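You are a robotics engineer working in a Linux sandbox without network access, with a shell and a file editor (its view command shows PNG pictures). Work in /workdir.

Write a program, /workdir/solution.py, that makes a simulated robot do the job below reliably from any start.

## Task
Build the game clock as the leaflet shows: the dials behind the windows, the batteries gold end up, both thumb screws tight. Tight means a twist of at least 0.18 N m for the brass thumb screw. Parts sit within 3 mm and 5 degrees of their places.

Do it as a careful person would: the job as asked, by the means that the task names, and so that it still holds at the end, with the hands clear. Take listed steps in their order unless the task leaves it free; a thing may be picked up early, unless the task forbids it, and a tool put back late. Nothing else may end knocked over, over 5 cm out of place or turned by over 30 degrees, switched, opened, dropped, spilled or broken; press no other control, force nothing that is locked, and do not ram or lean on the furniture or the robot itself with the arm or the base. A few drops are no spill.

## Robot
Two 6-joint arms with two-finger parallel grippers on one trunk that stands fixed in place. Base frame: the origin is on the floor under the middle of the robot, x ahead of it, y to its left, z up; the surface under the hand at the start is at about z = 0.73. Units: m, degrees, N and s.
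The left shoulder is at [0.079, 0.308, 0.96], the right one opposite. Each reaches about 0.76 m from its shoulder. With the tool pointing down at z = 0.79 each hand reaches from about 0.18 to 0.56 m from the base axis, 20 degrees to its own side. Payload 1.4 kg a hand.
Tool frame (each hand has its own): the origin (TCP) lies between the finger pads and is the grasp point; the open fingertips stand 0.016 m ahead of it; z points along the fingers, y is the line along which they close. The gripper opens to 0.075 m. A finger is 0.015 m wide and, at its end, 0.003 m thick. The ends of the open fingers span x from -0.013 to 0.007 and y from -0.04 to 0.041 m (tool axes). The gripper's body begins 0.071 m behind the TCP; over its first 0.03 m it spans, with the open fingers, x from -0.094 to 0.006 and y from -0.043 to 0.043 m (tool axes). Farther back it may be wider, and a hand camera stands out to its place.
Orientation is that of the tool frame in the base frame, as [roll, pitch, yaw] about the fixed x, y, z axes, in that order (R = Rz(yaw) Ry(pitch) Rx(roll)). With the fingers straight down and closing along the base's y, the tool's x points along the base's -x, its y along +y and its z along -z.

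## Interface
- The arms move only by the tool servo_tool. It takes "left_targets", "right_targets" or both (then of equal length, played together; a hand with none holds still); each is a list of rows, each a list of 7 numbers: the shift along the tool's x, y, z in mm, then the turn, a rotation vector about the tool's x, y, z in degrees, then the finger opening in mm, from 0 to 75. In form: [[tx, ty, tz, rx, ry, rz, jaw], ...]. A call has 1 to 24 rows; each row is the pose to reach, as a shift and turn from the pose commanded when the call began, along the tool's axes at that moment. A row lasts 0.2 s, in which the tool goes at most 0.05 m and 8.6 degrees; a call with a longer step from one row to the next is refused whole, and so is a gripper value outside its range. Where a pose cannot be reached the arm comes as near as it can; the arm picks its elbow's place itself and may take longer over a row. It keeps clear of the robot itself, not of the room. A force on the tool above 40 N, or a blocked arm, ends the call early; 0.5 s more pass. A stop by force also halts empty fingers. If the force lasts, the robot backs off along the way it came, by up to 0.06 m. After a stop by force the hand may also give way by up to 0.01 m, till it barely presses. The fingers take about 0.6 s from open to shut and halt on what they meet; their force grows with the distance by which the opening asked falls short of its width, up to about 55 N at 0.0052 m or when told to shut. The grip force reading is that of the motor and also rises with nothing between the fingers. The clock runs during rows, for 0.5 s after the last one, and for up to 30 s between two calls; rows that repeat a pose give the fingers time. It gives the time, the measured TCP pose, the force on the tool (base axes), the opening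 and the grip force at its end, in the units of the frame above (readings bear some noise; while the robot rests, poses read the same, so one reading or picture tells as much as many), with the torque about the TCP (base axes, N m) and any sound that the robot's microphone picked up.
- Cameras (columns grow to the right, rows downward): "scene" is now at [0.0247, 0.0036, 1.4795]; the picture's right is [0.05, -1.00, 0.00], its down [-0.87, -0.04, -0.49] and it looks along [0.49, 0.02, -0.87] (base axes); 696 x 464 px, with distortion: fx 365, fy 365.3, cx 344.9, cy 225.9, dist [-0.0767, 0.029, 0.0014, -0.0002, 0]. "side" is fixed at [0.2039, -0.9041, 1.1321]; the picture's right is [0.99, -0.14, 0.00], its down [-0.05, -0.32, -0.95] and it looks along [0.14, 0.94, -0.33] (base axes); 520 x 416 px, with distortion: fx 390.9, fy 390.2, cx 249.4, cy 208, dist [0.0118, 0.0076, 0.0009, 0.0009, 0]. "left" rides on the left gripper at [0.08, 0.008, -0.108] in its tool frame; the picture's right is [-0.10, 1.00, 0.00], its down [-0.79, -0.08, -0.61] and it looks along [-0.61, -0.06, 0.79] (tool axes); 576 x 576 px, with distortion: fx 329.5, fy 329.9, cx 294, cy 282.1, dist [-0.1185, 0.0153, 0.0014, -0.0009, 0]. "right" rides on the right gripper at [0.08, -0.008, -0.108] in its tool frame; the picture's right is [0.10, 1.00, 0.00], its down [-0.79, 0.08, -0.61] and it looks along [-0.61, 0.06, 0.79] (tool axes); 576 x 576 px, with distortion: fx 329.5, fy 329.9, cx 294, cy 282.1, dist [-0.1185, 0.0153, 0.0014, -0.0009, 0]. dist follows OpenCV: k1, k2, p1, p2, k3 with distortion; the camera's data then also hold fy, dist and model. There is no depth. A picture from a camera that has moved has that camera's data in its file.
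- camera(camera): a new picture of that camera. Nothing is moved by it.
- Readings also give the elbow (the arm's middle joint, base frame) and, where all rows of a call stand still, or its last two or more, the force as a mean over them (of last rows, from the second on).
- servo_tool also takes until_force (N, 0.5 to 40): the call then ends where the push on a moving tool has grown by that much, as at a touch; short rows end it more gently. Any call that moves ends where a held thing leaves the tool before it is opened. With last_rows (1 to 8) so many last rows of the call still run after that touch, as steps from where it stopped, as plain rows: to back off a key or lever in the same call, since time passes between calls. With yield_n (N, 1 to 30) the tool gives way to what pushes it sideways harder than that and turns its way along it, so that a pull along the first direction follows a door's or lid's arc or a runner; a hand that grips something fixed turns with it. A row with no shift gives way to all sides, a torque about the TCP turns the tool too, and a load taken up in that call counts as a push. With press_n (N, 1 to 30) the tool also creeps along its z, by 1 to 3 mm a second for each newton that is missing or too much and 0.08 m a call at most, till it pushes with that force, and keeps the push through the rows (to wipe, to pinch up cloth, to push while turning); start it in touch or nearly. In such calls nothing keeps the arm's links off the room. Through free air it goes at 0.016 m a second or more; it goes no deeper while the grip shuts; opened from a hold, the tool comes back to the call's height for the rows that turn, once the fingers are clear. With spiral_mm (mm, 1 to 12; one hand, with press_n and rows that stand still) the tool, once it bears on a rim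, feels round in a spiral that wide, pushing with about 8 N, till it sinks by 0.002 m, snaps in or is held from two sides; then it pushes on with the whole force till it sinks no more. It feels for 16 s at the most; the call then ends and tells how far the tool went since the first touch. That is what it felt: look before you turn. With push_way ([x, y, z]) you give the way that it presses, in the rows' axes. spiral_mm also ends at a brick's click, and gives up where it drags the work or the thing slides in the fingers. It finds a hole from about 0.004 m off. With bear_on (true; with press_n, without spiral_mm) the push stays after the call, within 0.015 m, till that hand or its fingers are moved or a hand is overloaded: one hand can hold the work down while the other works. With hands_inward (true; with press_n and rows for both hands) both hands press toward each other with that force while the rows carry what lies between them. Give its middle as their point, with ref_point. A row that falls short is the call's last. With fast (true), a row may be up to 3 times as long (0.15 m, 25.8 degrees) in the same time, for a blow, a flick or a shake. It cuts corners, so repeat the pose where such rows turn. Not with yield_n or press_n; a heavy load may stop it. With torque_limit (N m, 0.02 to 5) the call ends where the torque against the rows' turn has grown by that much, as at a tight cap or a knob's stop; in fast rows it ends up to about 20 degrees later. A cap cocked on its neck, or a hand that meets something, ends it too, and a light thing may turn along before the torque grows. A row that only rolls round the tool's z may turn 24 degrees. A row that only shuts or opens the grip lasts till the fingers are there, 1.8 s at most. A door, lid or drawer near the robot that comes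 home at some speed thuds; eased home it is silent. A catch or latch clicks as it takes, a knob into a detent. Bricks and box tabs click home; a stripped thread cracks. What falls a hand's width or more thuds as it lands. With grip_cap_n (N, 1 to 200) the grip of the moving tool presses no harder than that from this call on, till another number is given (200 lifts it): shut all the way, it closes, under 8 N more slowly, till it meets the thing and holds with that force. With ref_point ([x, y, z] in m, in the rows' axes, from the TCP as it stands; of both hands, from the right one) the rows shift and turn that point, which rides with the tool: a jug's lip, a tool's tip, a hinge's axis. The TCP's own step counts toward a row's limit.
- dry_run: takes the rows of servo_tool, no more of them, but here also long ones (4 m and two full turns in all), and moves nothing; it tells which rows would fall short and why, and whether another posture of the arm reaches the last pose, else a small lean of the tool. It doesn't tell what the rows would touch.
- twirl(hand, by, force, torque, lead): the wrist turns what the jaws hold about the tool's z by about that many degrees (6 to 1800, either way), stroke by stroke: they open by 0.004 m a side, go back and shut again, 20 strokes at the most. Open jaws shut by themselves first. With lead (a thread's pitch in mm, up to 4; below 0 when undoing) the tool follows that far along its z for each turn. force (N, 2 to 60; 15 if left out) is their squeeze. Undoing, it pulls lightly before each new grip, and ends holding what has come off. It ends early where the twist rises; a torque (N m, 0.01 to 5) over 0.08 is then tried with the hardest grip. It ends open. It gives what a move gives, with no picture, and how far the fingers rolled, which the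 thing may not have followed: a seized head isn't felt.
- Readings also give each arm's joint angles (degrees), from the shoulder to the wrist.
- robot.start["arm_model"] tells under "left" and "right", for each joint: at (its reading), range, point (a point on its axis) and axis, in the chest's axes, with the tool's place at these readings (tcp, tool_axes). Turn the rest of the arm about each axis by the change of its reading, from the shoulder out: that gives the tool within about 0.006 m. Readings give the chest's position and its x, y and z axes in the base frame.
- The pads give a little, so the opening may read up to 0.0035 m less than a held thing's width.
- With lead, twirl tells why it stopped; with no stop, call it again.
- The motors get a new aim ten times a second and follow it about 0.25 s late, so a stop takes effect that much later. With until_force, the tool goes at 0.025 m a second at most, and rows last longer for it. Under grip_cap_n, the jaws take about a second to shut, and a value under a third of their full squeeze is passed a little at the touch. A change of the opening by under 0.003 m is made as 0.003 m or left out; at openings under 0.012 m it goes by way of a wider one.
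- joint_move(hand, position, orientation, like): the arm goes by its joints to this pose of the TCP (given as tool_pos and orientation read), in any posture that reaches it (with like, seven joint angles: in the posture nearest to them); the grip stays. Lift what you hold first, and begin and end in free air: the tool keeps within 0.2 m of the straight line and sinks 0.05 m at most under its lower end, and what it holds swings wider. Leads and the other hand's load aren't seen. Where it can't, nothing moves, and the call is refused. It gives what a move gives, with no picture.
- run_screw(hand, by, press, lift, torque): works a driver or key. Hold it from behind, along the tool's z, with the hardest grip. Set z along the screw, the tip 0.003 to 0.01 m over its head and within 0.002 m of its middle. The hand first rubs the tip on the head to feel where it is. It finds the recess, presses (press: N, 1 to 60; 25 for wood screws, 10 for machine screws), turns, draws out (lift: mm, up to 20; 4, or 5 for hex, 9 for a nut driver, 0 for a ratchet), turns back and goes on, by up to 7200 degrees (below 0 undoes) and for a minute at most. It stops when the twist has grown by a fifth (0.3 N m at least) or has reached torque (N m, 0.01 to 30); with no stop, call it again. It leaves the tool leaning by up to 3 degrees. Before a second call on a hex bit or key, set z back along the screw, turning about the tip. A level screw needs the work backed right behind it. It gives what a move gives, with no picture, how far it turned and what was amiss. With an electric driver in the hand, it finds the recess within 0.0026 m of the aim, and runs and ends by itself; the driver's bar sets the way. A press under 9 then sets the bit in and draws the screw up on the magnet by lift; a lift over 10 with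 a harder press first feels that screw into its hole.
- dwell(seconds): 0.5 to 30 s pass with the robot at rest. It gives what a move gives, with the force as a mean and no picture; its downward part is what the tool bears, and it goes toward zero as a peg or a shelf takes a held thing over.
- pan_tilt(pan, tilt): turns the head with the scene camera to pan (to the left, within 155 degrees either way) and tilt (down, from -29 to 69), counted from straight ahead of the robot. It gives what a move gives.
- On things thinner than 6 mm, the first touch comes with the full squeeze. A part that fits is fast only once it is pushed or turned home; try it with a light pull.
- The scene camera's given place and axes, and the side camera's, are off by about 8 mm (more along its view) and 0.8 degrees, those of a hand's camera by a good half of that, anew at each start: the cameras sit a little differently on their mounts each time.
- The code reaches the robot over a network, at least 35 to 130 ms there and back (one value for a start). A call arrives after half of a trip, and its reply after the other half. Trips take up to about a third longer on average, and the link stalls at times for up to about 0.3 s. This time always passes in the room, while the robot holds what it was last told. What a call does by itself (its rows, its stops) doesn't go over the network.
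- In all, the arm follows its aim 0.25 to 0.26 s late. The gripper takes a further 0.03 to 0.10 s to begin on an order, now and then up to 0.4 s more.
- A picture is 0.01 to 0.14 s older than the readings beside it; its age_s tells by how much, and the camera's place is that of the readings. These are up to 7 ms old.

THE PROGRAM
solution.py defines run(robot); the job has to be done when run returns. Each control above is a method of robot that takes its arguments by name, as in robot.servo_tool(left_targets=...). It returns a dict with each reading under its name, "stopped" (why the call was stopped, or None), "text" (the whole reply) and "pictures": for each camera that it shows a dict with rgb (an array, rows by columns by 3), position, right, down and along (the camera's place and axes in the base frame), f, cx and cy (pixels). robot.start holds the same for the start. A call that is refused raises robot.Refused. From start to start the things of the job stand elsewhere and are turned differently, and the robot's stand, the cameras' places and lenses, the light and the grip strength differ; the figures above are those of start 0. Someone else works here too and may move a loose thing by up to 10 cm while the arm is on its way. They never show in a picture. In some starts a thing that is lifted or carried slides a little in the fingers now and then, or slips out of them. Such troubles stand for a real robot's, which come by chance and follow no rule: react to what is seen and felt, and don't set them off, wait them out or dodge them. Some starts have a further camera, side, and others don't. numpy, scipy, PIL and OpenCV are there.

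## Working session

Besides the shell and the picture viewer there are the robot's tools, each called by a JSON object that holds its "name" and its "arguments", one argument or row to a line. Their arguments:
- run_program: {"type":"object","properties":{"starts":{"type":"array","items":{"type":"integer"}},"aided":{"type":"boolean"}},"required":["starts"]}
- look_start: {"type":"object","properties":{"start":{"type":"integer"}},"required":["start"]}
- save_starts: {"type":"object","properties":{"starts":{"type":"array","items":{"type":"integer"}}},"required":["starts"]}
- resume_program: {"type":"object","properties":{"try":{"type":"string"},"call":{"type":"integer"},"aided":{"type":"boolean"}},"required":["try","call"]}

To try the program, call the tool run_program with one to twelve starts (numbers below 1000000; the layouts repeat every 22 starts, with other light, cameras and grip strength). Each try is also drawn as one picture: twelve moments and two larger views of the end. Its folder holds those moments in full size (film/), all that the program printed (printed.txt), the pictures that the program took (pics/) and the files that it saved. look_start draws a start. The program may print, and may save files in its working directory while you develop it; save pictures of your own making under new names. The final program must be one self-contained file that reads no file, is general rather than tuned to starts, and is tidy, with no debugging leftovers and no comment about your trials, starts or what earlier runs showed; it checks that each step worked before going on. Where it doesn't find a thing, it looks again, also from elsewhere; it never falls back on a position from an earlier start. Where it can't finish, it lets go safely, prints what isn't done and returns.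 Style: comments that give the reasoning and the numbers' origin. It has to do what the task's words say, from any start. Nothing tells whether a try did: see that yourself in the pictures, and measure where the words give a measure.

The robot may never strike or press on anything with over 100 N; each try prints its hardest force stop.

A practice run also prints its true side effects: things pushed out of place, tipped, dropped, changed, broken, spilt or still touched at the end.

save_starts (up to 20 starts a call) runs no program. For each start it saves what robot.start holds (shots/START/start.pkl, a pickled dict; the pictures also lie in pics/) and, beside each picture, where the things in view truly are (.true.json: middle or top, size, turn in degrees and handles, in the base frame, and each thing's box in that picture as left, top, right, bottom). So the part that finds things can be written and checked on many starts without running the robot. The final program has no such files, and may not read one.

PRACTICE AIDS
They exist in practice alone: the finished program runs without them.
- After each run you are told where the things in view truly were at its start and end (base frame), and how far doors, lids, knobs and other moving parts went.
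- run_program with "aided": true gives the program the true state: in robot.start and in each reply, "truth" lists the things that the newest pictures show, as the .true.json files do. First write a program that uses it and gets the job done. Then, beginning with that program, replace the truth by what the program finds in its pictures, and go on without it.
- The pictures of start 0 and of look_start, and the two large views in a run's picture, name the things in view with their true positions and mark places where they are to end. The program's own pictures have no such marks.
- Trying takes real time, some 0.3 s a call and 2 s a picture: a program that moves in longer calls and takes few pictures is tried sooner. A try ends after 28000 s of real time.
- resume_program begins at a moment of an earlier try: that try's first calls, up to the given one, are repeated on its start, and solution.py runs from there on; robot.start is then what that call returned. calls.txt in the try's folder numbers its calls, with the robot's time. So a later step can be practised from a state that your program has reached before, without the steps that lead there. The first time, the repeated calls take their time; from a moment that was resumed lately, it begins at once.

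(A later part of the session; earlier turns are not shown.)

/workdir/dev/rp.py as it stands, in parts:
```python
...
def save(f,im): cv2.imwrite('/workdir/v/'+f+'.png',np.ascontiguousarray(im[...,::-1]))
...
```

View /workdir/runs/058_start253/film.png

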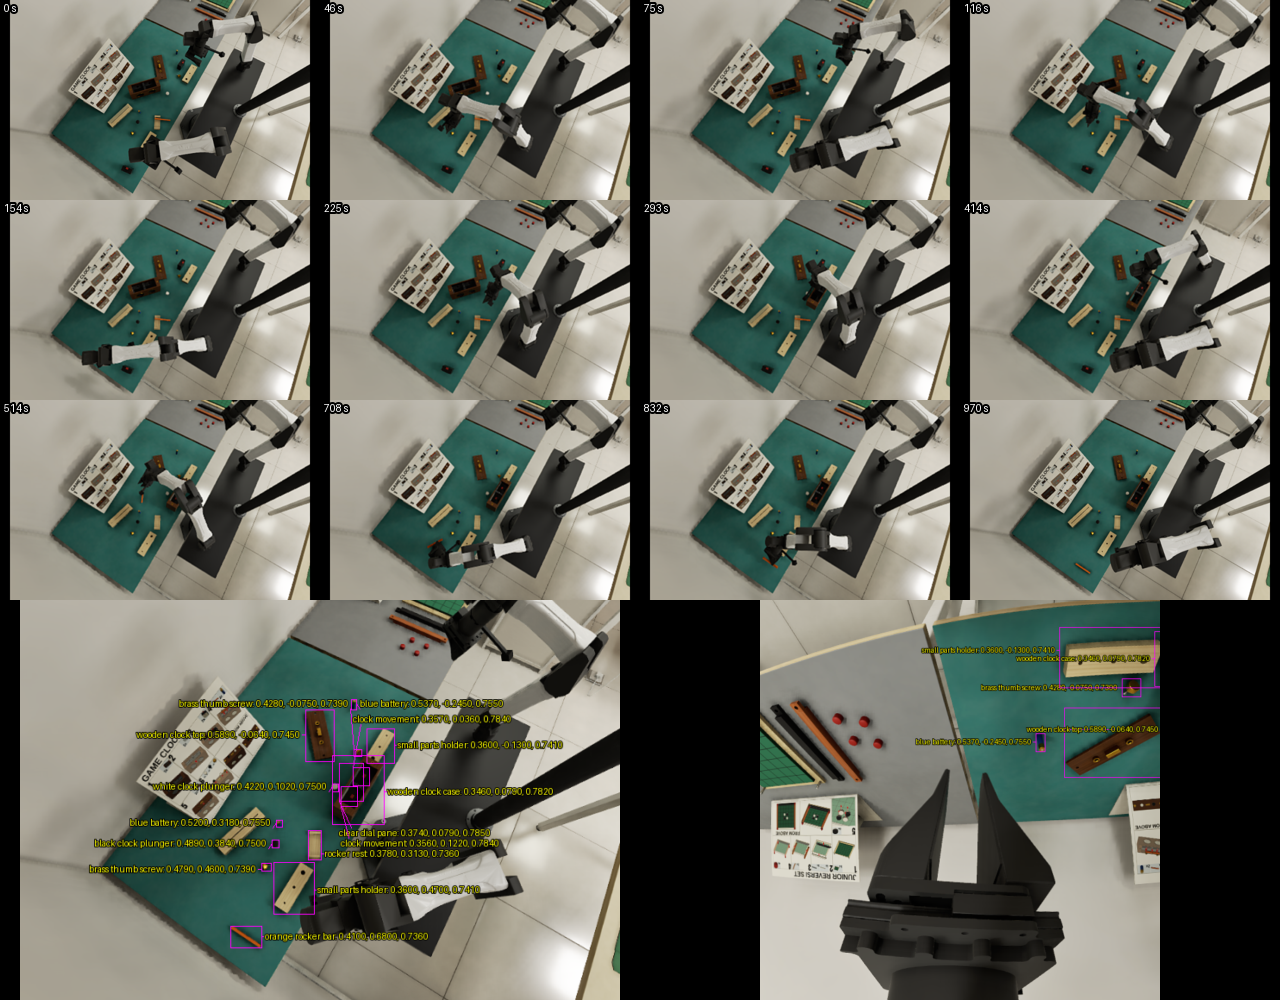

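View /workdir/runs/058_start243/film.png

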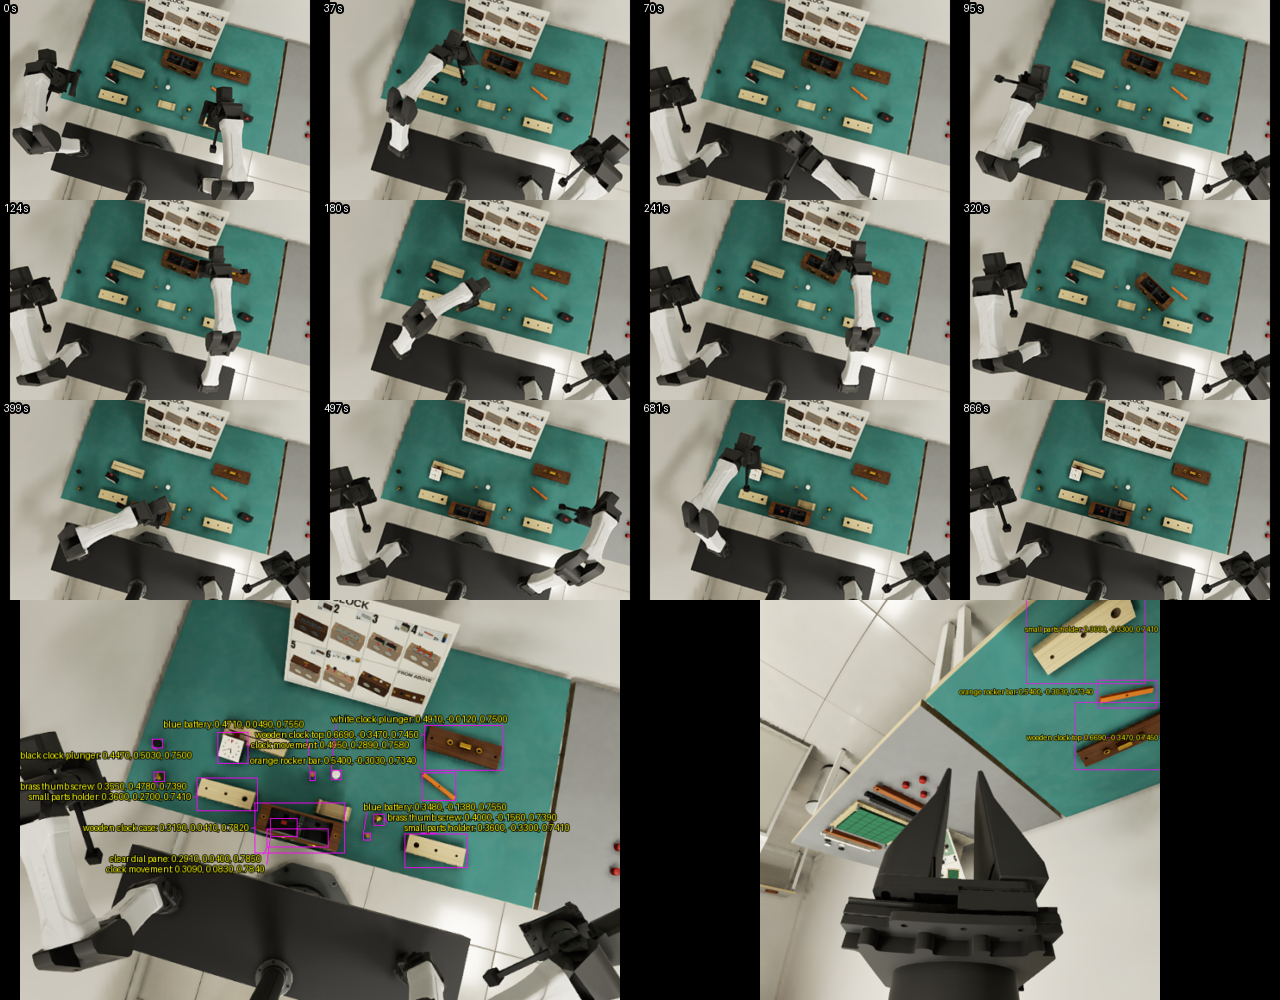

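```bash
cd /workdir; cat src/85_job.py
```

```text
# ------------------------------------------------------------------------------------ job

class Builder:
    """Goes through the leaflet, one move at a time, and picks itself up when one goes wrong."""
    PATIENCE = 12  # moves, good or bad, that one step of the leaflet may take

    def __init__(self, robot):
        self.world = World(robot.start)
        self.hands = [Hand(robot, self.world, arm) for arm in self.world.arms]
        self.scout, self.planner = Scout(self.world, self.hands), Planner(self.world, self.hands)
        self.seats = self.planner.seats
        self.active = self.hands[0]  # the hand that moved last
        self.site = None  # where the case is to go, and the parts that are in the way there
        self.placed = False  # the case stands where it can be worked on
        self.shoves = 4  # how often a part may still be shoved before its turn
        self.home, self.hauls = None, 0  # where the pane's holder stood if it was drawn in; moves to put it back
        self.closed = 0  # the number of seats that are shut in, the top's included
        self.vain = 0  # searches in a row that have found nothing

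    def use(self, hand):
        """Gives the table to one hand."""
        self.active = next(other for other in self.hands if other is not hand)
        self.active.park()
        self.active = hand
        return hand

    def laden(self):
        """The hand that holds something; if neither does, the active one."""
        return next((hand for hand in (self.active, *self.hands) if hand.held()), self.active)

    def todo(self):
        return [seat for seat in self.seats[self.closed:] if seat.thing is None]

    def loose(self):
        seated = [seat.thing for seat in self.seats]
        return [t for t in self.world.things if t.kind in PINCHES and t.kind != "case" and t not in seated]

    # -- finding things

    def missing(self, seats):
        """The kinds of which fewer have been seen twice than these seats need."""
        kinds = [seat.kind for seat in seats]
        known = [t.kind for t in self.loose() if (t if t.root() else t.parent or t).belief > 1]
        cases = [self.world.case] if self.world.case else self.world.named("case")
        return {kind for kind in kinds if known.count(kind) < kinds.count(kind)} | \
            (set() if any(case.belief > 1 for case in cases) else {"case"})

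    def survey(self):
        """Looks over the table with both hands in turn, until all parts are known and a further
        picture would add less than about 250 square cm."""
        for hand in self.hands:
            hand.grip(0)
            hand.look()
        gains = [np.inf]
        for turns in range(10):
            hand = self.use(self.hands[turns % 2])
            gains += [self.scout.sweep(hand) for _ in range(4)]
            if turns and not self.missing(self.seats) and max(gains[-5], gains[-1]) < 45:
                break

    def nearest_hand(self, point):
        return min(self.hands, key=lambda hand: norm(hand.arm.base[:3, 3] - point)
                   - 0.1 * (hand is self.active) + (hand.held() is not None))

    def inspect(self, thing, **options):
        """Looks at a thing from elsewhere, with the hand that is nearer. Tells if it showed."""
        return self.scout.inspect(self.use(self.nearest_hand(thing.middle())), thing, **options)

    def seek(self, seats):
        """Looks for what these seats lack: again at all that was seen but once, and over the
        table, beginning where it has been forgotten. Tells whether all is found."""
        world, checked, sweeps = self.world, [], 0
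        while (missing := self.missing(seats)) and sweeps < 18:
            world.astray = missing - {"case", "pane"}
            glimpsed = [t for t in world.children(None)
                        if t.belief == 1 and t.kind.removesuffix(" holder") in missing and t not in checked]
            if glimpsed and len(checked) < 8:
                checked.append(glimpsed[0])
                self.inspect(glimpsed[0])
                continue
            # The hands take turns of three pictures. After one turn each, all is looked at anew.
            if sweeps == 6:
                self.scout.covered[:], self.scout.lure = 0, 1.0
            self.scout.sweep(self.use(self.hands[self.hands.index(self.active) - (sweeps % 3 == 0 < sweeps)]))
            sweeps += 1
        world.astray = set()
        return not missing

    def find(self, seats):
        self.vain = 0 if self.seek(seats) else self.vain + 1
        if self.vain:
            raise Trouble("not found: " + ", ".join(self.missing(seats)))

    def choose_case(self):
        """Settles which thing is the case, and makes sure which side its windows are on."""
        self.find([])
        case = self.world.named("case")[0]
        for _ in range(4):
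            if case.facing < 3 and case in self.world.things:
                self.inspect(case)
        say("facing %.1f" % case.facing)  # DEV
        if case not in self.world.things or case.facing < 1:
            raise Trouble("the case's windows can't be made out")
        self.world.case = case

    # -- moving things

    def take(self, thing, plan):
        """Begins the next move of a plan (cost, Move) by taking the thing up. Returns its Carry."""
        cost, move = plan
        if not np.isfinite(cost):
            raise Trouble(f"there is no way to bring the {thing.kind} to its place", thing)
        say(thing.kind, move.hand.arm.name, "cost %.1f" % cost, move.end, "tilt %.0f/%.0f" % tuple(angle_between(np.array([move.start @ move.tool, move.goal @ move.tool])[:, :3, 2], -Z) / DEG), "skew %.0f" % (norm(gap(move.tool, move.approach)[3:]) / DEG), "t", move.hand.reply["time_s"])  # DEV
        self.use(move.hand)
        carry = Carry(self.world, move, thing)
        if not thing.root():
            try:
                carry.pick()
            except Trouble:
                thing.failures.append(move.start @ move.approach)
                raise
        return carry

    def carry(self, thing, plan, seat=None):
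        """Makes the next move of a plan. Tells whether that reached the goal."""
        carry, move = self.take(thing, plan), plan[1]
        if seat and move.end is not None:
            try:
                carry.insert(seat)
            except Trouble:
                seat.failures.append(move)
                move.hand.balks += 1
                raise
        else:
            carry.put()
        self.world.excused = []
        return move.end is not None

    def set_down(self, thing):
        """Puts a thing on the table, wherever there is room."""
        anywhere = np.zeros((1, 2, len(self.planner.grips[thing.kind].tool)))
        self.carry(thing, self.planner.plan(thing, thing.pose()[None], anywhere, aside=True))

    def shove(self, thing, gone=()):
        """Pushes a stuck part elsewhere, where it has to be found anew. Tells if there is a way."""
        if not (plan := self.planner.shove(thing, gone)):
            return False
        hand, start, end = plan
        say("shove", thing.kind, hand.arm.name, np.round(thing.middle() / MM), "by", np.round((end - start)[:3, 3] / MM), "tilt %.0f" % (angle_between(start[:3, 2], -Z) / DEG))  # DEV
        before = thing.middle()
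        self.use(hand).grip(0)
        hand.travel(hand.arm.angles(shifted(start, RISE * Z)))
        hand.look()
        if thing not in self.world.things or norm(thing.middle() - before) > 8 * MM:
            raise Trouble(f"the {thing.kind} is not where it was", thing)
        start, end = shifted(np.array([start, end]), thing.middle() - before)
        hand.glide(start, 3 * MM, free=False)
        self.world.forget(thing)
        self.scout.forget(end[:3, 3], 0.12)
        hand.glide(end, 3 * MM, free=False)
        hand.glide(shifted(end, 0.15 * (start - end)[:3, 3] + RISE * Z), free=False)
        hand.look()
        return True

    def haul(self, home=None):
        """Makes one move toward swinging the pane's holder within reach, or back to its home."""
        self.find([seat for seat in self.seats if seat.kind == "rocker"])
        world, holder, hook = self.world, self.world.named("pane holder")[0], self.world.named("rocker")[0]
        if not self.inspect(holder):
            raise Trouble("the pane's holder is not where it was", holder)
        way, costs, end, blockers = self.planner.haul(holder, home, hook, self.loose())
        say("haul", np.round(way[[0, -1], 0, :3, 3] / MM).tolist(), np.isfinite(costs).sum(), [t.kind for t in blockers])  # DEV
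        if blockers:
            return self.set_down(blockers[0])
        carry = self.take(hook, self.planner.plan(hook, way[0], costs))
        if carry.move.end is None:
            return carry.put()
        self.home = holder.pose() if self.home is None else self.home
        carry.sweep(way[:, carry.move.end])
        world.reset(holder, like("pane", end, holder.pose()), spread((15, 15, 0.2), (0.2, 0.2, 8)))
        self.set_down(hook)
        self.inspect(holder)
        say("  hauled", holder.seen == world.pictures, gap(like("pane", end, holder.pose()), holder.pose()))  # DEV

    def put_back(self):
        """Makes one move to turn the pane's holder back to within half of the task's 30 degrees."""
        self.hauls += 1
        T = self.world.named("pane holder")[0].pose()
        say("  off", gap(like("pane", self.home, T), T))  # DEV
        if norm(gap(like("pane", self.home, T), T)[3:]) < 15 * DEG:
            self.home, self.planner.reserved = None, []
        else:
            self.haul(self.home)

    def choose_site(self):
        """The case mostly stands too far out for the hands to work in it. Parts that are stuck
        for good are freed first, while there is still room round them."""
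        self.seek(self.todo())
        gone = [self.world.case] + self.loose()
        for thing in self.loose():
            idle = self.shoves and not self.laden().held()
            if idle and (thing.parent or thing).belief > 1 and self.planner.stuck(thing, gone):
                if thing.kind == "pane":
                    return self.haul()
                self.shoves -= 1
                if self.shove(thing, gone):
                    return
        self.site = self.planner.site(self.world.case, self.todo(), self.loose())
        self.placed = self.site is None
        say("site", self.site and (np.round(self.site[0][:2, 3], 3), round(np.arctan2(self.site[0][1, 0], self.site[0][0, 0]) / DEG), [t.kind for t in self.site[1]]), np.round(self.planner.dev, 1))  # DEV

    def move_case(self):
        """Makes one move toward that. After trouble, the site is chosen anew."""
        case, planner, (site, blockers) = self.world.case, self.planner, self.site
        self.site = None
        if blockers:
            thing = blockers[0]
            seat = next(seat for seat in self.seats if seat.kind == thing.kind)
            if thing in self.world.things:
                self.carry(thing, planner.plan(thing, *planner.puts(thing, seat, site), [(case.shape, site)], True))
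            self.site = site, blockers[1:]
        else:
            self.placed = self.carry(case, planner.plan(case, *planner.picks(case, site)))
            self.site = None if self.placed else (site, [])

    def install(self, seat):
        """Makes one move toward filling a seat."""
        if seat.deep and seat.entered and not self.seek([other for other in self.todo() if other.kind == seat.kind]):
            # The part is nowhere else, so it is in there, unless the pictures say otherwise.
            seat.thing, seat.entered = self.world.add(seat.kind, np.eye(4), spread(0, 0)), False
            return self.confirm(seat)
        self.find([seat])
        things = [t for t in self.loose() if t.kind == seat.kind]
        things = [t for t in things if t.root()] or things
        for thing in things:
            if not thing.root() and seat.holds(self.world.case, thing):
                seat.thing = thing
                return self.confirm(seat)
        plans = [self.planner.topple(t) if t.kind == "rocker" and abs(t.pose()[2, 2]) < 0.5 else
                 self.planner.plan(t, *self.planner.puts(t, seat, self.world.case.pose())) for t in things]
        best = np.argmin([plan[0] + 3 * (t.belief < 2) for t, plan in zip(things, plans)])
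        if not np.isfinite(plans[best][0]):
            if seat.kind != "pane" and any(self.planner.stuck(thing) and self.shove(thing) for thing in things):
                return
            for thing in things:
                thing.failures.clear()
            # It may be the case's place that stands in the way.
            self.placed = self.closed > 0
        if self.carry(things[best], plans[best], seat):
            self.confirm(seat)

    def confirm(self, seat, felt=True):
        """Looks whether a part sits in its seat; if not, it is a loose part again.

        The pictures vote. If the hand felt it go in, a draw will do; and in a deep seat, where
        little shows, that feeling counts as much as a picture.
        """
        world, thing, against, good = self.world, seat.thing, 0, 0
        world.astray = {thing.kind} if thing.shape in STEMMED else set()
        for n in range(4):
            seat.fill(world, thing)
            if n:
                self.inspect(thing, distance=0.17)
            else:
                self.active.look()
            say("  seated", thing.seen == world.pictures, thing.hidden, thing.belief, seat.misfit(world.case, thing))  # DEV
            holds = seat.holds(world.case, thing)
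            against, good = against + (not holds), good + (holds and thing.seen == world.pictures)
            unopposed = felt and not against and (n > (thing.shape in STEMMED) or thing.hidden)
            if good > against or against == 2 or unopposed:
                break
        if against > good + (seat.deep if felt else -1):
            self.unseat(seat)
            raise Trouble(f"the {thing.kind} is not in its seat", thing)
        if thing.parent is None:
            seat.fill(world, thing)
        thing.play, thing.belief, world.astray = None, 4, set()
        if all(other.kind != seat.kind for other in self.todo()):
            world.sought.discard(seat.kind)
            for spare in [t for t in self.loose() if t.kind == seat.kind]:
                world.forget(spare)
        if seat.kind == "top":
            self.close_case(seat)

    def unseat(self, seat):
        self.world.attach(seat.thing, None)
        self.world.sought.add(seat.kind)
        seat.thing = None

    def close_case(self, seat):
        """From here on the case and its top are one thing, and nothing inside shows."""
        world, case = self.world, self.world.case
        for thing in world.children(case):
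            world.forget(thing)
        case.kind, case.shape = "closed case", SHAPES["closed case"]
        world.sought = world.sought - {"case"} | {"closed case"}
        self.closed = self.seats.index(seat) + 1

    def tighten(self, seat):
        hand, tool, poses = self.planner.stroke(seat.thing)
        say("twirl", hand.arm.name, "tilt %.0f" % (angle_between(tool[:3, 2], -Z) / DEG), "stroke", 15 * len(poses) - 15, "t", hand.reply["time_s"])  # DEV
        screw = seat.thing
        if not Twirl(self.world, seat, self.use(hand), tool, poses).run():
            # It has not caught its thread, so it is taken out and set in again.
            seat.fill(self.world, screw)
            self.unseat(seat)
            self.carry(screw, self.planner.plan(screw, *self.planner.puts(screw, seat, self.world.case.pose())), seat)

    # -- when something goes wrong

    def recover(self, suspect):
        """Backs off, and finds out where the suspected thing, or one that fell, is now."""
        world, hand, seat = self.world, self.active, None
        world.excused, world.astray = [], set()
        if hand.lost_hold():
            suspect, hand.load = hand.held(), 0
            print(f"The {suspect.kind} was dropped.")
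            self.scout.forget(suspect.middle(), 0.25)
            if suspect is world.case:
                world.reset(suspect, pose(suspect.pose()[:3, :3], (*suspect.pose()[:2, 3], TABLE)), spread(10, 3))
                suspect.belief = 1
            elif seat := next((seat for seat in self.todo() if seat.deep and seat.under(world.case, suspect)), None):
                seat.fill(world, suspect)
                seat.entered = True
            else:
                world.forget(suspect)
        if hand.held():
            hand.held().jarred = True
        elif hand.arm.width > hand.jaw + 2 * MM:
            hand.grip(hand.arm.width + NARROW)
        if hand.arm.tool()[2, 3] < TABLE + 0.2:
            hand.rise(0.07)
        if seat:
            self.confirm(seat, felt=False)
        elif suspect is not None and not suspect.root():
            self.scout.forget(suspect.middle(), 0.15)
            if suspect.kind == "pane" and suspect in world.things:
                suspect = suspect.parent or suspect
            before = suspect.pose()
            for _ in range(2):
                if suspect not in world.things or self.inspect(suspect):
                    if norm(gap(before, suspect.pose())[:3]) < 4 * MM:
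                        world.excused = [suspect] + world.children(suspect)
                    break
            else:
                suspect.belief = min(suspect.belief, 1) - 1
                if suspect.parent is None and suspect is not world.case:
                    world.forget(suspect)

    # -- the whole job

    def next_step(self):
        """The name of the first step that is still to do, and a function that makes one move of it."""
        world = self.world
        if world.case is None:
            return "finding the case", self.choose_case
        todo, held = self.todo(), self.laden().held()
        # A part that will not go in may sit otherwise in the fingers than it seems to. But the pane
        # stays in the hand, since it could not be taken up again.
        wanted = held and self.placed and todo and held.kind == todo[0].kind and self.laden().balks < 2
        if held and held.kind != "pane" and not wanted:
            return f"putting down the {held.kind}", lambda: self.set_down(held)
        if world.case.belief < 2:
            return "finding the case", lambda: self.find([])
        for seat in self.seats[self.closed:]:
            if seat.thing and seat.thing.belief <= 0 and not held and seat.twist < Twirl.NEEDED:
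                return f"checking the {seat.kind}", lambda: self.confirm(seat)
        if self.home is not None and self.seats[0].thing and not held and self.hauls < 8:
            return "putting the pane's holder back", self.put_back
        if not self.placed:
            return ("moving the case", self.move_case) if self.site else ("choosing its place", self.choose_site)
        if todo:
            return f"the {todo[0].kind} (part {self.seats.index(todo[0]) + 1})", lambda: self.install(todo[0])
        for seat in self.seats[-2:]:
            if seat.twist < Twirl.NEEDED:
                return f"tightening screw {self.seats.index(seat) - 8}", lambda: self.tighten(seat)
        return None, None

    def build(self):
        tries = {}
        while (step := self.next_step())[0]:
            name, move = step
            tries[name] = tries.get(name, 0) + 1
            if tries[name] > self.PATIENCE or self.vain > 3:
                print(f"Giving up on {name}.")
                return
            self.mark(name)  # DEV
            self.attempt(move)

    def attempt(self, move):
        """Makes a move; after trouble it recovers, and from trouble in that as well."""
        for _ in range(3):
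            try:
                return move()
            except (Trouble, ArithmeticError, AttributeError, LookupError, TypeError, ValueError) as trouble:
                # Numbers that make no sense come from a wrong belief too; a fresh look mends both.
                print(f"Trouble: {trouble}.")
                if not isinstance(trouble, Trouble): __import__("traceback").print_exc(file=__import__("sys").stdout); print("CRASH")  # DEV
                move = lambda suspect=getattr(trouble, "thing", None): self.recover(suspect)

    def abandon(self, thing):
        """The last resort: lowers a thing where it hangs, as far as there is room, and lets it go."""
        hand = self.active = self.hands[self.world.arms.index(thing.parent)]
        tool, height = hand.arm.tool(), apply(thing.pose(), thing.shape.body)[:, 2].min() - TABLE
        path = hand.straight(tool, shifted(tool, -height * Z))
        if (free := np.cumprod(hand.clearance(path, carried=hand.burden()) > 0).sum()):
            hand.follow(path[:free], free=False)
        self.world.forget(thing)
        hand.load = 0
        hand.grip(hand.arm.width + NARROW)
        hand.rise(0.1)

    def finish(self):
        """Puts down what is held, takes the hands clear and says how things stand."""
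        for way in [self.set_down] * 4 + [self.abandon]:
            for hand in self.hands:
                if hand.held():
                    self.attempt(lambda: way(hand.held()))
        for hand in sorted(self.hands, key=lambda hand: hand is not self.active):
            self.active = hand
            self.attempt(hand.park)
        undone = [f"the {seat.kind} is not in" for seat in self.todo()]
        undone += ["a screw is not tight" for seat in self.seats[-2:] if seat.thing and seat.twist < Twirl.NEEDED]
        undone += ["the pane's holder is not back in its place"] * (self.home is not None)
        twists = " and ".join(f"{seat.twist:.2f}" for seat in self.seats[-2:])
        print("Not done: " + "; ".join(undone) if undone else f"The clock is built; its screws took over {twists} N m.")

    def mark(self, *a):  # DEV
        pass  # DEV


def run(robot):
    builder = Builder(robot)
    builder.attempt(builder.survey)
    builder.build()
    builder.finish()
```

```bash
cd /workdir; ls runs/058_start253/pics | grep png | tail -40 | tr '\n' ' '; python - <<'E'
from PIL import Image, ImageDraw
import glob,os
fs=sorted(glob.glob('runs/058_start253/pics/*.png'))[-42:]
W=280
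im=Image.new('RGB',(W*7,W*6))
for i,f in enumerate(fs):
    a=Image.open(f).resize((W,W)); ImageDraw.Draw(a).text((4,4),os.path.basename(f),fill='yellow'); im.paste(a,(i%7*W,i//7*W))
im.save('v/a.png')
E
cat src/75_planning.py
```

```text
425_left.png 431_left.png 434_left.png 438_left.png 441_left.png 443_left.png 449_left.png 453_left.png 458_left.png 461_left.png 465_left.png 468_left.png 470_left.png 476_left.png 480_left.png 485_left.png 488_left.png 492_left.png 495_left.png 497_left.png 503_left.png 507_left.png 512_left.png 515_left.png 519_left.png 522_left.png 524_left.png 528_left.png 531_left.png 537_left.png 541_left.png 546_left.png 549_left.png 551_left.png 557_left.png 561_left.png 566_left.png 569_left.png 573_left.png 577_left.png # ------------------------------------------------------------------------------- planning
# Costs are sums of small numbers, 1 for a mild drawback; what can't be done costs infinity.

RISE = 0.04  # how far the hand comes straight down on a part, and lifts it
STROKE_GAP = 10 * MM  # how much wider than a screw's head the fingers go back round it
FETCH = 14  # seconds from choosing a grip until the fingers shut, as a rule
STOPOVER = 4  # the cost of putting a part down to grip it anew
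# The upright hand round the head of a screw that stands in the case, every 15 degrees of roll.
TWIRLS = pose(about(Z, np.arange(24) * 15 * DEG) @ FLANGE[:3, :3], 0.137 * Z)
# The shut hand with its fingertips at the origin, pointing down and out to any way, at any roll.
SHOVES = np.array([pose(about(Z, way) @ about(Y, -lean) @ about(Z, roll) @ FLANGE[:3, :3]) @ pose(p=-16 * MM * Z)
                   for way, lean, roll in grid(range(0, 360, 45), (0, 12, 26, 40), range(0, 360, 30)) * DEG])
# The rocker as a hook, hanging down and out along x with its lower end at the origin; and the
# patch of table under the hand that holds it so.
HOOKS = np.vstack([alike("rocker", pose(about(Z, way) @ about(Y, -lean)) @ pose(p=np.array([50, 0, -4]) * MM))
                   for way, lean in grid((-20, -10, 0, 10, 20), (90, 100, 110, 120)) * DEG])
LANE = Shape([box("dark", (-330, 30), (-115, 115), (-12, -10))])


def cheapest(costs):
    return np.unravel_index(np.argmin(costs), costs.shape)


class Move:
    """One carrying of a thing: the hand, its grip, and the thing's poses as they suit that grip.

    end: the number of the goal that it goes to, or None for a stopover.
    """

    def __init__(self, hand, grips, grip, start, goal, end):
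        self.hand, self.grip, self.start, self.goal, self.end = hand, grip, start, goal, end
        self.tool, self.width = grips.tool[grip], grips.width[grip]
        self.approach, self.opening = grips.approach[grip], grips.opening[grip]


class Planner:
    """Chooses hands, grips and places. Its tables of costs run over (pose, hand, grip)."""

    def __init__(self, world, hands):
        self.world, self.hands = world, hands
        self.grips = {kind: Grips(kind) for kind in PINCHES}
        self.seats = seats(self.grips)
        self.reserved = []  # (shape, pose) of places that are kept free for the hook

    def strain(self, tools, low=0, high=RISE):
        """The cost of each hand's posture (last axis) on the straight way up from tool poses."""
        ends = np.array([shifted(tools, np.multiply.outer(rise, Z)) for rise in (low, high)])
        costs = []
        for hand in self.hands:
            q = solve(hand.arm.base @ nudge(hand.arm.errors[4]), ends) - hand.arm.errors[0]
            # The wrist's stop comes sooner by its offset; with the arm far out, by nearly twice that.
            spare = np.minimum(room(q), room(q + hand.arm.errors[0] * (0, 0, 0, 1.8, 0, 0))).min(0)
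            cost = np.interp(spare / DEG, (4, 9, 14, 20), (2, 0.5, 0.15, 0))
            cost += np.clip(np.abs(q[0, ..., 4]) / (40 * DEG) - 1, 0, 2)
            costs.append(np.where(spare > 4 * DEG, cost, np.inf))
        # The wrist has to stay off the slab that the arms stand on.
        wrist = apply(ends[0], inv(FLANGE)[:3, 3])
        slab = np.where((wrist[..., 0] < 0.21) & (wrist[..., 2] < 0.96), np.inf, 0)
        return np.stack(costs, -1) + slab[..., None]

    def stances(self, tools, width, scene, low=0, high=RISE, cost=0, usable=workable):
        """The costs of tools (pose, grip) that are open so wide, among the things of a scene."""
        low, width, cost = (np.broadcast_to(a, tools.shape[:2]) for a in (low, width, cost))
        cost = cost + 3 * np.abs(tools[..., 2, 1])
        costs = np.full((*tools.shape[:2], 2), np.inf)
        some = usable(tools) & np.isfinite(cost)
        costs[some] = cost[some, None] + self.strain(tools[some], low[some], high)
        for hand, table in zip(self.hands, np.moveaxis(costs, -1, 0)):
            for share in (0, 0.5, 1):
                some = np.isfinite(table)
                if some.any():
                    rise = low[some] + share * (high - low[some])
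                    q = hand.arm.angles(shifted(tools[some], np.outer(rise, Z)))
                    clear = hand.clearance(q, width[some], scene=scene, cap=0.012, alone=True)
                    table[some] += np.where(clear > 3 * MM, 0.7 * (1 - clear / 0.012) ** 2, np.inf)
        return np.swapaxes(costs, 1, 2)

    def picks(self, thing, T, ghosts=(), gone=()):
        """The poses that are like T, and the costs of the grips on a thing that lies so.

        ghosts: (shape, pose) of what will be there by then. gone: things that will not.
        """
        world, grips, poses = self.world, self.grips[thing.kind], alike(thing.kind, T)
        tools = poses[:, None] @ grips.approach
        # A grip that has failed twice is given up, if the thing can be shoved instead.
        tried = sum(norm((tools - failure) * (1, 1, 1, 10)).sum(-1) < 0.8 for failure in thing.failures)
        cost = np.where((tried > 1) & (thing.kind not in ("case", "pane")), np.inf, 3.0 * tried)
        inside = [(t.shape, T @ t.local) for t in world.children(thing)]
        scene = world.obstacles(thing, *gone) + list(ghosts)
        costs = self.stances(tools, grips.opening, scene + inside, cost=cost)
        costs[:, [hand.held() not in (None, thing) for hand in self.hands]] = np.inf
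        # On the way down, nothing should stand between the thing and the camera.
        v, g = np.nonzero(np.isfinite(costs).any(1))
        sight = apply(tools[v, g], np.linspace(PAD * Z, EYE, 9)[1:]) + np.outer(np.linspace(0, RISE / 2, 9)[1:], Z)
        costs[v, :, g] += 1.5 * (nearest(sight, np.zeros(8), scene, 0.01) < MM)[:, None]
        if thing.kind == "pane" and isinstance(thing.parent, Thing):
            # The holder needs room to turn with the pane.
            v, g = np.nonzero(np.isfinite(costs).any(1) & (grips.opening > grips.width + WIDE + MM))
            turned = tools[v, g] @ inv(poses[v] @ grips.tool[g]) @ thing.parent.pose()
            points = self.outline("pane holder", turned)
            scene = world.obstacles(thing.parent, *gone) + list(ghosts)
            tight = nearest(points, np.zeros(points.shape[1]), scene, 0.01) < 3 * MM
            costs[v[tight], :, g[tight]] += 20
        return poses, costs

    def holding(self, thing):
        """The same for a thing that is in a hand: only the grip that it has is possible."""
        grips = self.grips[thing.kind]
        off = gap(inv(thing.local), grips.tool)
        costs = np.full((1, 2, len(off)), np.inf)
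        costs[0, self.world.arms.index(thing.parent),
              np.argmin(norm(off[:, :3]) + 0.05 * norm(off[:, 3:]) + 1e-4 * grips.cost)] = 0
        return thing.pose()[None], costs

    def puts(self, thing, seat, T):
        """The same for a seat, with the case at pose T."""
        grips, poses = self.grips[seat.kind], T @ seat.poses
        scene = self.world.obstacles(self.world.case, thing)
        costs = self.stances(poses[:, None] @ grips.tool, grips.width + NARROW, scene,
                             seat.drop, seat.over, seat.cost)
        for move in seat.failures:
            costs[:, self.hands.index(move.hand), move.grip] += 0.7
            costs[move.end, self.hands.index(move.hand)] += 0.7
        return poses, costs

    def places(self, yaws):
        """Poses on a 2 cm grid on the table, where it is known and within reach."""
        ground, every = self.world.ground, np.s_[::2, ::2]
        fine = (ground.inside > 0.02) & (ground.apart > 0) & (ground.reach < 0.56) & (ground.reach > 0.18)
        spots = pose(p=ground.points.reshape(*ground.SIZE, 3)[every][fine[every]])
        return (spots[:, None] @ pose(about(Z, np.arange(yaws) * 2 * np.pi / yaws))).reshape(-1, 4, 4)

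    def outline(self, kind, poses):
        """Points about 10 mm apart along the edges of the box round a kind, and along its floor."""
        shape = SHAPES[kind]
        ticks = [np.linspace(a, b, int((b - a) / 0.012) + 2) for a, b in zip(shape.low, shape.high)]
        edges = [grid(*[t if j == k else t[[0, -1]] for j, t in enumerate(ticks)]) for k in range(3)]
        return apply(poses, np.vstack(edges + [grid(ticks[0], shape.middle[1:2], shape.low[2:])]))

    def elbow_room(self, kind, poses, scene, cap):
        """How far a kind at these poses stays from other things, the unknown and the table's edge."""
        ground, points = self.world.ground, self.outline(kind, poses)
        known = np.minimum(ground.at(ground.inside, points) + 0.01, ground.at(ground.apart, points) + 0.02)
        return np.minimum(known.min(1), nearest(points, np.zeros(points.shape[1]), scene, cap))

    def stopovers(self, thing, scene):
        """Poses on the table in which a thing could be left: the poses, rough costs of the
        grips there, and a fee for each."""
        kind, grips, found = thing.kind, self.grips[thing.kind], []
        for n, rest in enumerate(RESTING[kind]):
            upright = kind in ROUND and abs(rest[2, 2]) > 0.99
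            places = self.world.rng.permutation(self.places(1 if upright else 12))[:1500]
            free = self.elbow_room(kind, places @ rest, scene, 0.05)
            # Not only the roomiest, which may all be out of one hand's reach.
            order = np.argsort(-free + self.world.rng.uniform(0, 0.04, len(free)))[:120 if n else 400]
            order = order[free[order] > 0.015]
            tools = alike(kind, rest)[:, None] @ grips.tool
            some = workable(tools)
            widths = np.broadcast_to(grips.opening, some.shape)[some]
            some[some] = (apply(tools[some], hand_points(widths))[..., 2] - HAND_RADII).min(1) > 0
            costs = np.full((len(grips.tool), len(order), 2), np.inf)
            np.minimum.at(costs, np.nonzero(some)[1], self.strain(places[order] @ tools[some][:, None]))
            found.append((places[order] @ rest, np.moveaxis(costs, 0, -1),
                          STOPOVER + (n > 0) + 30 * (0.05 - free[order])))
        return map(np.concatenate, zip(*found))

    def plan(self, thing, goals, puts, ghosts=(), aside=False):
        """The cost of bringing a thing to one of the goals, and the next Move on that way.

        aside: that move has to be to a stopover, clear of the ghosts (things still to come).
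        """
        grips = self.grips[thing.kind]
        starts, picks = self.holding(thing) if thing.root() else self.picks(thing, thing.ahead(FETCH))
        take, onward = picks.min(0) + grips.cost, puts.min(0)

        def move(goals, puts, final):
            end, h, g = cheapest(take + puts)
            return Move(self.hands[h], grips, g, starts[picks[:, h, g].argmin()], goals[end], end if final else None)

        best = np.inf if aside else (take + onward).min(), move(goals, puts, True)
        # The pane could not be taken up again from the table.
        if best[0] < STOPOVER + 2 or thing.kind == "pane" and not aside:
            return best
        reserved = self.reserved * (thing.kind != "rocker")
        poses, rough, fees = self.stopovers(thing, self.world.obstacles(thing) + reserved + list(ghosts))
        if not len(poses):
            return best
        # What the rest of the way costs with each grip, and from each stopover.
        for _ in range(3):
            rest = fees + (rough + grips.cost + onward).min((1, 2))
            onward = np.minimum(onward, (rough + rest[:, None, None]).min(0))
        total = (take + rough).min((1, 2)) + rest
        for n, i in enumerate(np.argsort(total)[:60]):
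            if total[i] < best[0] - 0.5 and (n < 12 or np.isinf(best[0])):
                stops, there = self.picks(thing, poses[i], ghosts)
                cost = (take + there).min() + fees[i] + (there + grips.cost + onward).min()
                if cost < best[0]:
                    best = cost, move(stops, there, False)
        return best

    def topple(self, thing):
        """The like for a rocker on its side, which no grip can lay flat. It is let go leaning
        50 degrees, and falls by itself from 33 degrees on."""
        grips, scene = self.grips["rocker"], self.world.obstacles(thing)
        starts, picks = self.holding(thing) if thing.root() else self.picks(thing, thing.pose())
        take = picks.min(0) + grips.cost
        places = self.world.rng.permutation(self.places(12))[:1500]
        places = places[np.argsort(-self.elbow_room("rocker", places, scene, 0.06), kind="stable")[:60]]
        goals = np.concatenate([alike("rocker", T @ shifted(resting("rocker", (40, 0)), 4 * MM * Z)) for T in places])
        costs = take + self.stances(goals[:, None] @ grips.tool, grips.width + NARROW, scene, 3 * MM,
                                    cost=take.min(0), usable=lambda tools: tools[..., 2, 2] < -0.5)
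        end, h, g = cheapest(costs)
        return costs.min(), Move(self.hands[h], grips, g, starts[picks[:, h, g].argmin()], goals[end], None)

    def stuck(self, thing, gone=()):
        """Whether a part lies so that no grip can get at it."""
        return not (thing.root() or np.isfinite(self.picks(thing, thing.pose(), gone=gone)[1]).any())

    def shove(self, thing, gone=()):
        """How shut fingertips best push a stuck part out into the open, by 3, 6 or 9 cm: the
        hand and the tool's first and last pose. None if there is no way."""
        T, middle, scene = thing.pose(), thing.middle(), self.world.obstacles(thing)
        body, best = apply(T, thing.shape.body), (np.inf, None)
        for way in about(Z, np.arange(24) * 15 * DEG) @ X:
            # The tips come down 12 mm behind the part, to 4.5 mm above what it lies on.
            tip = np.r_[middle[:2], body[:, 2].min() + 4.5 * MM] + way * ((body - middle) @ way).min()
            tools = shifted(SHOVES, (tip + np.outer(np.arange(-12, 90, 10) * MM, way))[:, None])
            costs = self.stances(tools[:1], 0, self.world.obstacles(), cost=2 + 2 * SHOVES[:, 2, 2])[0]
            path = shifted(T, np.outer(np.arange(10) * 0.01, way))
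            free = self.elbow_room(thing.kind, path, scene, 0.03)
            for n in (3, 6, 9):
                if costs.min() > best[0] or np.isinf(costs.min()) or free[:n + 1].min() < min(free[0], 5 * MM) - 2 * MM:
                    break
                there = self.stances(tools[n - 1:n + 2], 0, scene, cost=np.where(np.isinf(costs.min(0)), np.inf, 0))
                costs = np.maximum(costs, there.max(0))
                take = (self.picks(thing, path[n], gone=gone)[1] + self.grips[thing.kind].cost).min()
                # If that does not free it, another shove may; but not from farther out.
                far = self.world.ground.at(self.world.ground.reach, path[n, :3, 3]) > 0.5
                total = costs.min() + (take if far else min(take, 10)) + 100 * (0.03 - free[n]) + 0.1 * n
                if total < best[0]:
                    h, g = cheapest(costs)
                    best = total, (self.hands[h], tools[0, g], tools[n + 1, g])
        return best[1]

    def haul(self, holder, home, hook, loose):
        """How the rocker, held as a hook, swings the near end of the pane's holder toward the
        robot; or back, given the holder's home. Fingertips would only slide over the holder.

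        Returns the hook's poses (step, goal), the costs of the grips for each goal, the holder's
        last pose, and the loose parts in the way. Reserves the room for all that.
        """
        world, grips, ends = self.world, self.grips["rocker"], alike("pane", holder.pose())
        h, k = cheapest(np.array([norm(apply(ends, 0.095 * X) - hand.arm.base[:3, 3]) for hand in self.hands]))
        hand, T, shares = self.hands[h], ends[k], np.linspace(0, 1, 5)
        x, y, _ = apply(inv(T), hand.arm.base[:3, 3] if home is None else T[:3, 3] + like("pane", home, T)[:3, 0])
        # The pane can be pinched once it points at the shoulder within about 25 degrees.
        angle = np.arctan2(y, x) if home is not None else np.sign(y) * np.clip(
            np.arctan2(abs(y), x) - 25 * DEG, 20 * DEG, 55 * DEG)
        # Pushed sideways at one end, the holder turns about the other.
        path = T @ pose(about(Z, shares * angle), -0.085 * X) @ pose(p=0.085 * X)
        # The hook starts 10 mm off the holder's side, and creeps away from its corner.
        spots = np.c_[85 - 10 * shares, -np.sign(y) * (41 - 9 * shares), 12 + 0 * shares] * MM
        points = np.array([apply(at, spot) for at, spot in zip(path, spots)])
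        out = points - hand.arm.base[:3, 3]
        lanes = pose(about(Z, np.arctan2(out[:, 1], out[:, 0])), points)
        way, outline = lanes[:, None] @ HOOKS, self.outline("pane holder", path)
        tools, fixed = way[:, :, None] @ grips.tool, world.obstacles(holder, *loose)
        scenes = [[(holder.shape, at)] + [(t.shape, at @ t.local) for t in world.children(holder)] for at in path]
        body = apply(way[0], hook.shape.body)
        cost = np.where(nearest(body, np.zeros(body.shape[1]), scenes[0], 0.01) > 2 * MM, 0, np.inf)[:, None]
        for step, scene in zip(tools, scenes):
            cost = self.stances(step, grips.width, fixed + scene, cost=cost, usable=lambda t: t[..., 2, 2] < 0)[:, h]
        goal, g = np.nonzero(np.isfinite(cost))
        if not len(g) or nearest(outline, np.zeros(outline.shape[1]), fixed, 0.01).min() < 3 * MM:
            raise Trouble("there is no way to move the pane's holder", holder)
        spheres = hand.spheres(hand.arm, hand.arm.angles(tools[:, goal, g].reshape(-1, 4, 4)), 0.012)
        loose = [t for t in loose if t.parent is None and t is not hook]
        meets = np.zeros((len(loose), len(g)), bool)
        for thing, row in zip(loose, meets):
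            scene = [(thing.shape, thing.pose())]
            row[:] = np.minimum(nearest(*spheres, scene, 0.02).reshape(len(path), -1).min(0),
                                nearest(outline, np.zeros(outline.shape[1]), scene, 0.02).min()) < 0.012
        costs = np.full((len(HOOKS), 2, len(grips.tool)), np.inf)
        costs[goal, h, g] = np.where(meets.any(0), np.inf, cost[goal, g] / len(path))
        self.reserved = [(LANE, lanes[0]), (LANE, lanes[-1])] + [(holder.shape, at) for at in path]
        blockers = meets[:, np.argmin(cost[goal, g] + 100 * meets.sum(0))]
        return way, costs, path[-1], [t for t, blocks in zip(loose, blockers) if blocks]

    def twirls(self, sites, seat, scene=None):
        """The least cost of turning a screw with the case at each of these sites; the wrist needs
        30 degrees to either side. Without a scene, only the joints' ranges count."""
        tools = sites[:, None] @ pose(p=seat.local[:3, 3] * (1, 1, 0)) @ TWIRLS
        costs = self.strain(tools, -0.01, 0.03) if scene is None else np.swapaxes(
            self.stances(tools, 23.6 * MM + STROKE_GAP, scene, -3 * MM, 0.025), 1, 2)
        return np.max([np.roll(costs, k, 1) for k in range(-2, 3)], 0).min((1, 2))

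    def stroke(self, screw):
        """The best way to turn a screw that stands in the case: the hand, its grip, and the
        screw's poses (in the case) from the beginning of a stroke to its end."""
        grips, case = self.grips["screw"], self.world.case
        poses = pose(about(Z, -np.arange(24) * 15 * DEG), screw.local[:3, 3])
        costs = self.stances(case.pose() @ poses[:, None] @ grips.tool, grips.width + STROKE_GAP,
                             self.world.obstacles(screw), -3 * MM, 0.025, 3 * grips.cost)
        costs += (angle_between(grips.tool[:, :3, 2], -Z) / (20 * DEG)) ** 2
        # From 30 to 150 degrees a stroke; short strokes take long.
        lengths = range(3, 12)
        runs = np.array([np.mean([np.roll(costs, -k, 0) for k in range(n)], 0) + 10 / (n - 1) for n in lengths])
        n, first, h, g = cheapest(runs)
        if not np.isfinite(runs.min()):
            raise Trouble("no hand can get at a screw to turn it", case)
        return self.hands[h], grips.tool[g], np.roll(poses, -first, 0)[:lengths[n]]

    def site(self, case, todo, loose):
        """Where the case is best put for the seats still to do, of which the first must be
        possible there. Returns that pose and the loose parts in the way; None if it stays."""
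        world, ground = self.world, self.world.ground
        sites = np.concatenate([case.pose()[None], self.places(24)])
        cost = sum(np.minimum(self.twirls(sites, seat), 12) for seat in self.seats[-2:])
        order = np.r_[0, 1 + np.argsort(cost[1:] + world.rng.uniform(0, 6, len(sites) - 1))[:4000]]
        sites, cost = sites[order], cost[order]
        fixed = world.obstacles(case, *[t for t in loose if t.kind != "pane"]) + self.reserved
        fee = np.where(self.elbow_room("case", sites, fixed, 0.02) > 0.012, 2.0, np.inf)
        points = self.outline("case", sites)
        cost += 20 * np.maximum(0.1 - ground.at(ground.free, points).min(1), 0)
        # A part close beside the case is hard to get at, and one closer still has to go first.
        apart = np.array([nearest(points, np.zeros(points.shape[1]), [(t.shape, t.pose())] * (not t.root()), 0.15)
                          for t in loose])
        fee += np.where(apart < 0.02, STOPOVER + 1, np.maximum(1.5 - 25 * apart, 0)).sum(0)
        fee[0] = 0
        order = np.r_[0, 1 + np.argsort((cost + fee)[1:] + world.rng.uniform(0, 4, len(sites) - 1))[:250]]
        sites, cost, apart = sites[order], (cost + fee)[order], apart[:, order]

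        order = [seat.kind for seat in todo]

        def take(thing, ghosts=(), gone=()):
            costs = (self.holding(thing) if thing.root() else self.picks(thing, thing.pose(), ghosts, gone))[1]
            return (costs.min(0) + self.grips[thing.kind].cost).T

        def in_turn(thing, ghosts=()):
            """The costs of a part's grips once the parts before it are gone."""
            before = [t for t in loose if t.kind in order[:order.index(thing.kind)]]
            return take(thing, ghosts, [case] + before)

        def way(there, takes, detour, g=slice(None)):
            return np.minimum((there + takes[g]).min((-1, -2)), there.min((-1, -2)) + takes.min() + detour)

        def effort(takes, sites=slice(None)):
            total = 0
            for n, (seat, g, there) in enumerate(works):
                ways = [way(there[sites], takes[t], np.inf if t.kind == "pane" else STOPOVER + 3, g)
                        for t in takes if t.kind == seat.kind]
                # What can't be done here takes another move of the case, but not once that is shut.
                total += np.minimum(np.mean(ways or [0], 0), 1000 if not n else 14 if seat in self.seats[:7] else 40)
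            return total

        works = []
        for seat in todo:
            some = np.arange(len(seat.poses)) % (1 + (seat.kind in ROUND)) == 0
            v, g = np.nonzero(np.isfinite(seat.cost) & some[:, None])
            tools = sites[:, None] @ seat.poses[v] @ self.grips[seat.kind].tool[g]
            works.append((seat, g, self.strain(tools, seat.drop[v, g], seat.over) + seat.cost[v, g, None]))
        takes = {thing: in_turn(thing) for thing in loose if thing.kind in order}
        cost[1:] += way(self.strain(sites[1:, None] @ self.grips["case"].tool), take(case), STOPOVER + 3)
        # The best few are checked with the case standing there, in the way of the fingers.
        best, hopes = (np.inf, 0, []), cost + effort(takes)
        for n, i in enumerate(np.argsort(hopes)[:30]):
            if hopes[i] >= best[0] or n >= 10 and best[0] < hopes[i] + 20:
                break
            near = {t: d[i] for t, d in zip(loose, apart) if d[i] < 0.15 and t in takes}
            # The case may come to stand 8 mm nearer to a part than planned.
            ghosts = {t: shifted(sites[i], 8 * MM * bool(i) * unit((t.middle() - sites[i, :3, 3]) * (1, 1, 0)))
                      for t in near}
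            barred = {t: in_turn(t, [(case.shape, ghosts[t])]) for t in near}
            blockers = [t for t in near if i and (near[t] < 0.02 or barred[t].min() > take(t).min() + STOPOVER + 1)]
            total = cost[i] + effort(takes | {t: barred[t] for t in near if t not in blockers}, i)
            total += sum(take(t).min() + (STOPOVER + 1) * (near[t] >= 0.02) for t in blockers)
            built = fixed + [(SHAPES[s.kind], sites[i] @ s.local) for s in self.seats[6:9]]
            total += sum(20 * np.isinf(self.twirls(sites[[i]], seat, built)[0]) for seat in self.seats[-2:])
            if total < best[0]:
                best = total, i, blockers
        self.dev = best[0], hopes.min(), hopes[0]  # DEV
        return (sites[best[1]], best[2]) if best[1] else None
```

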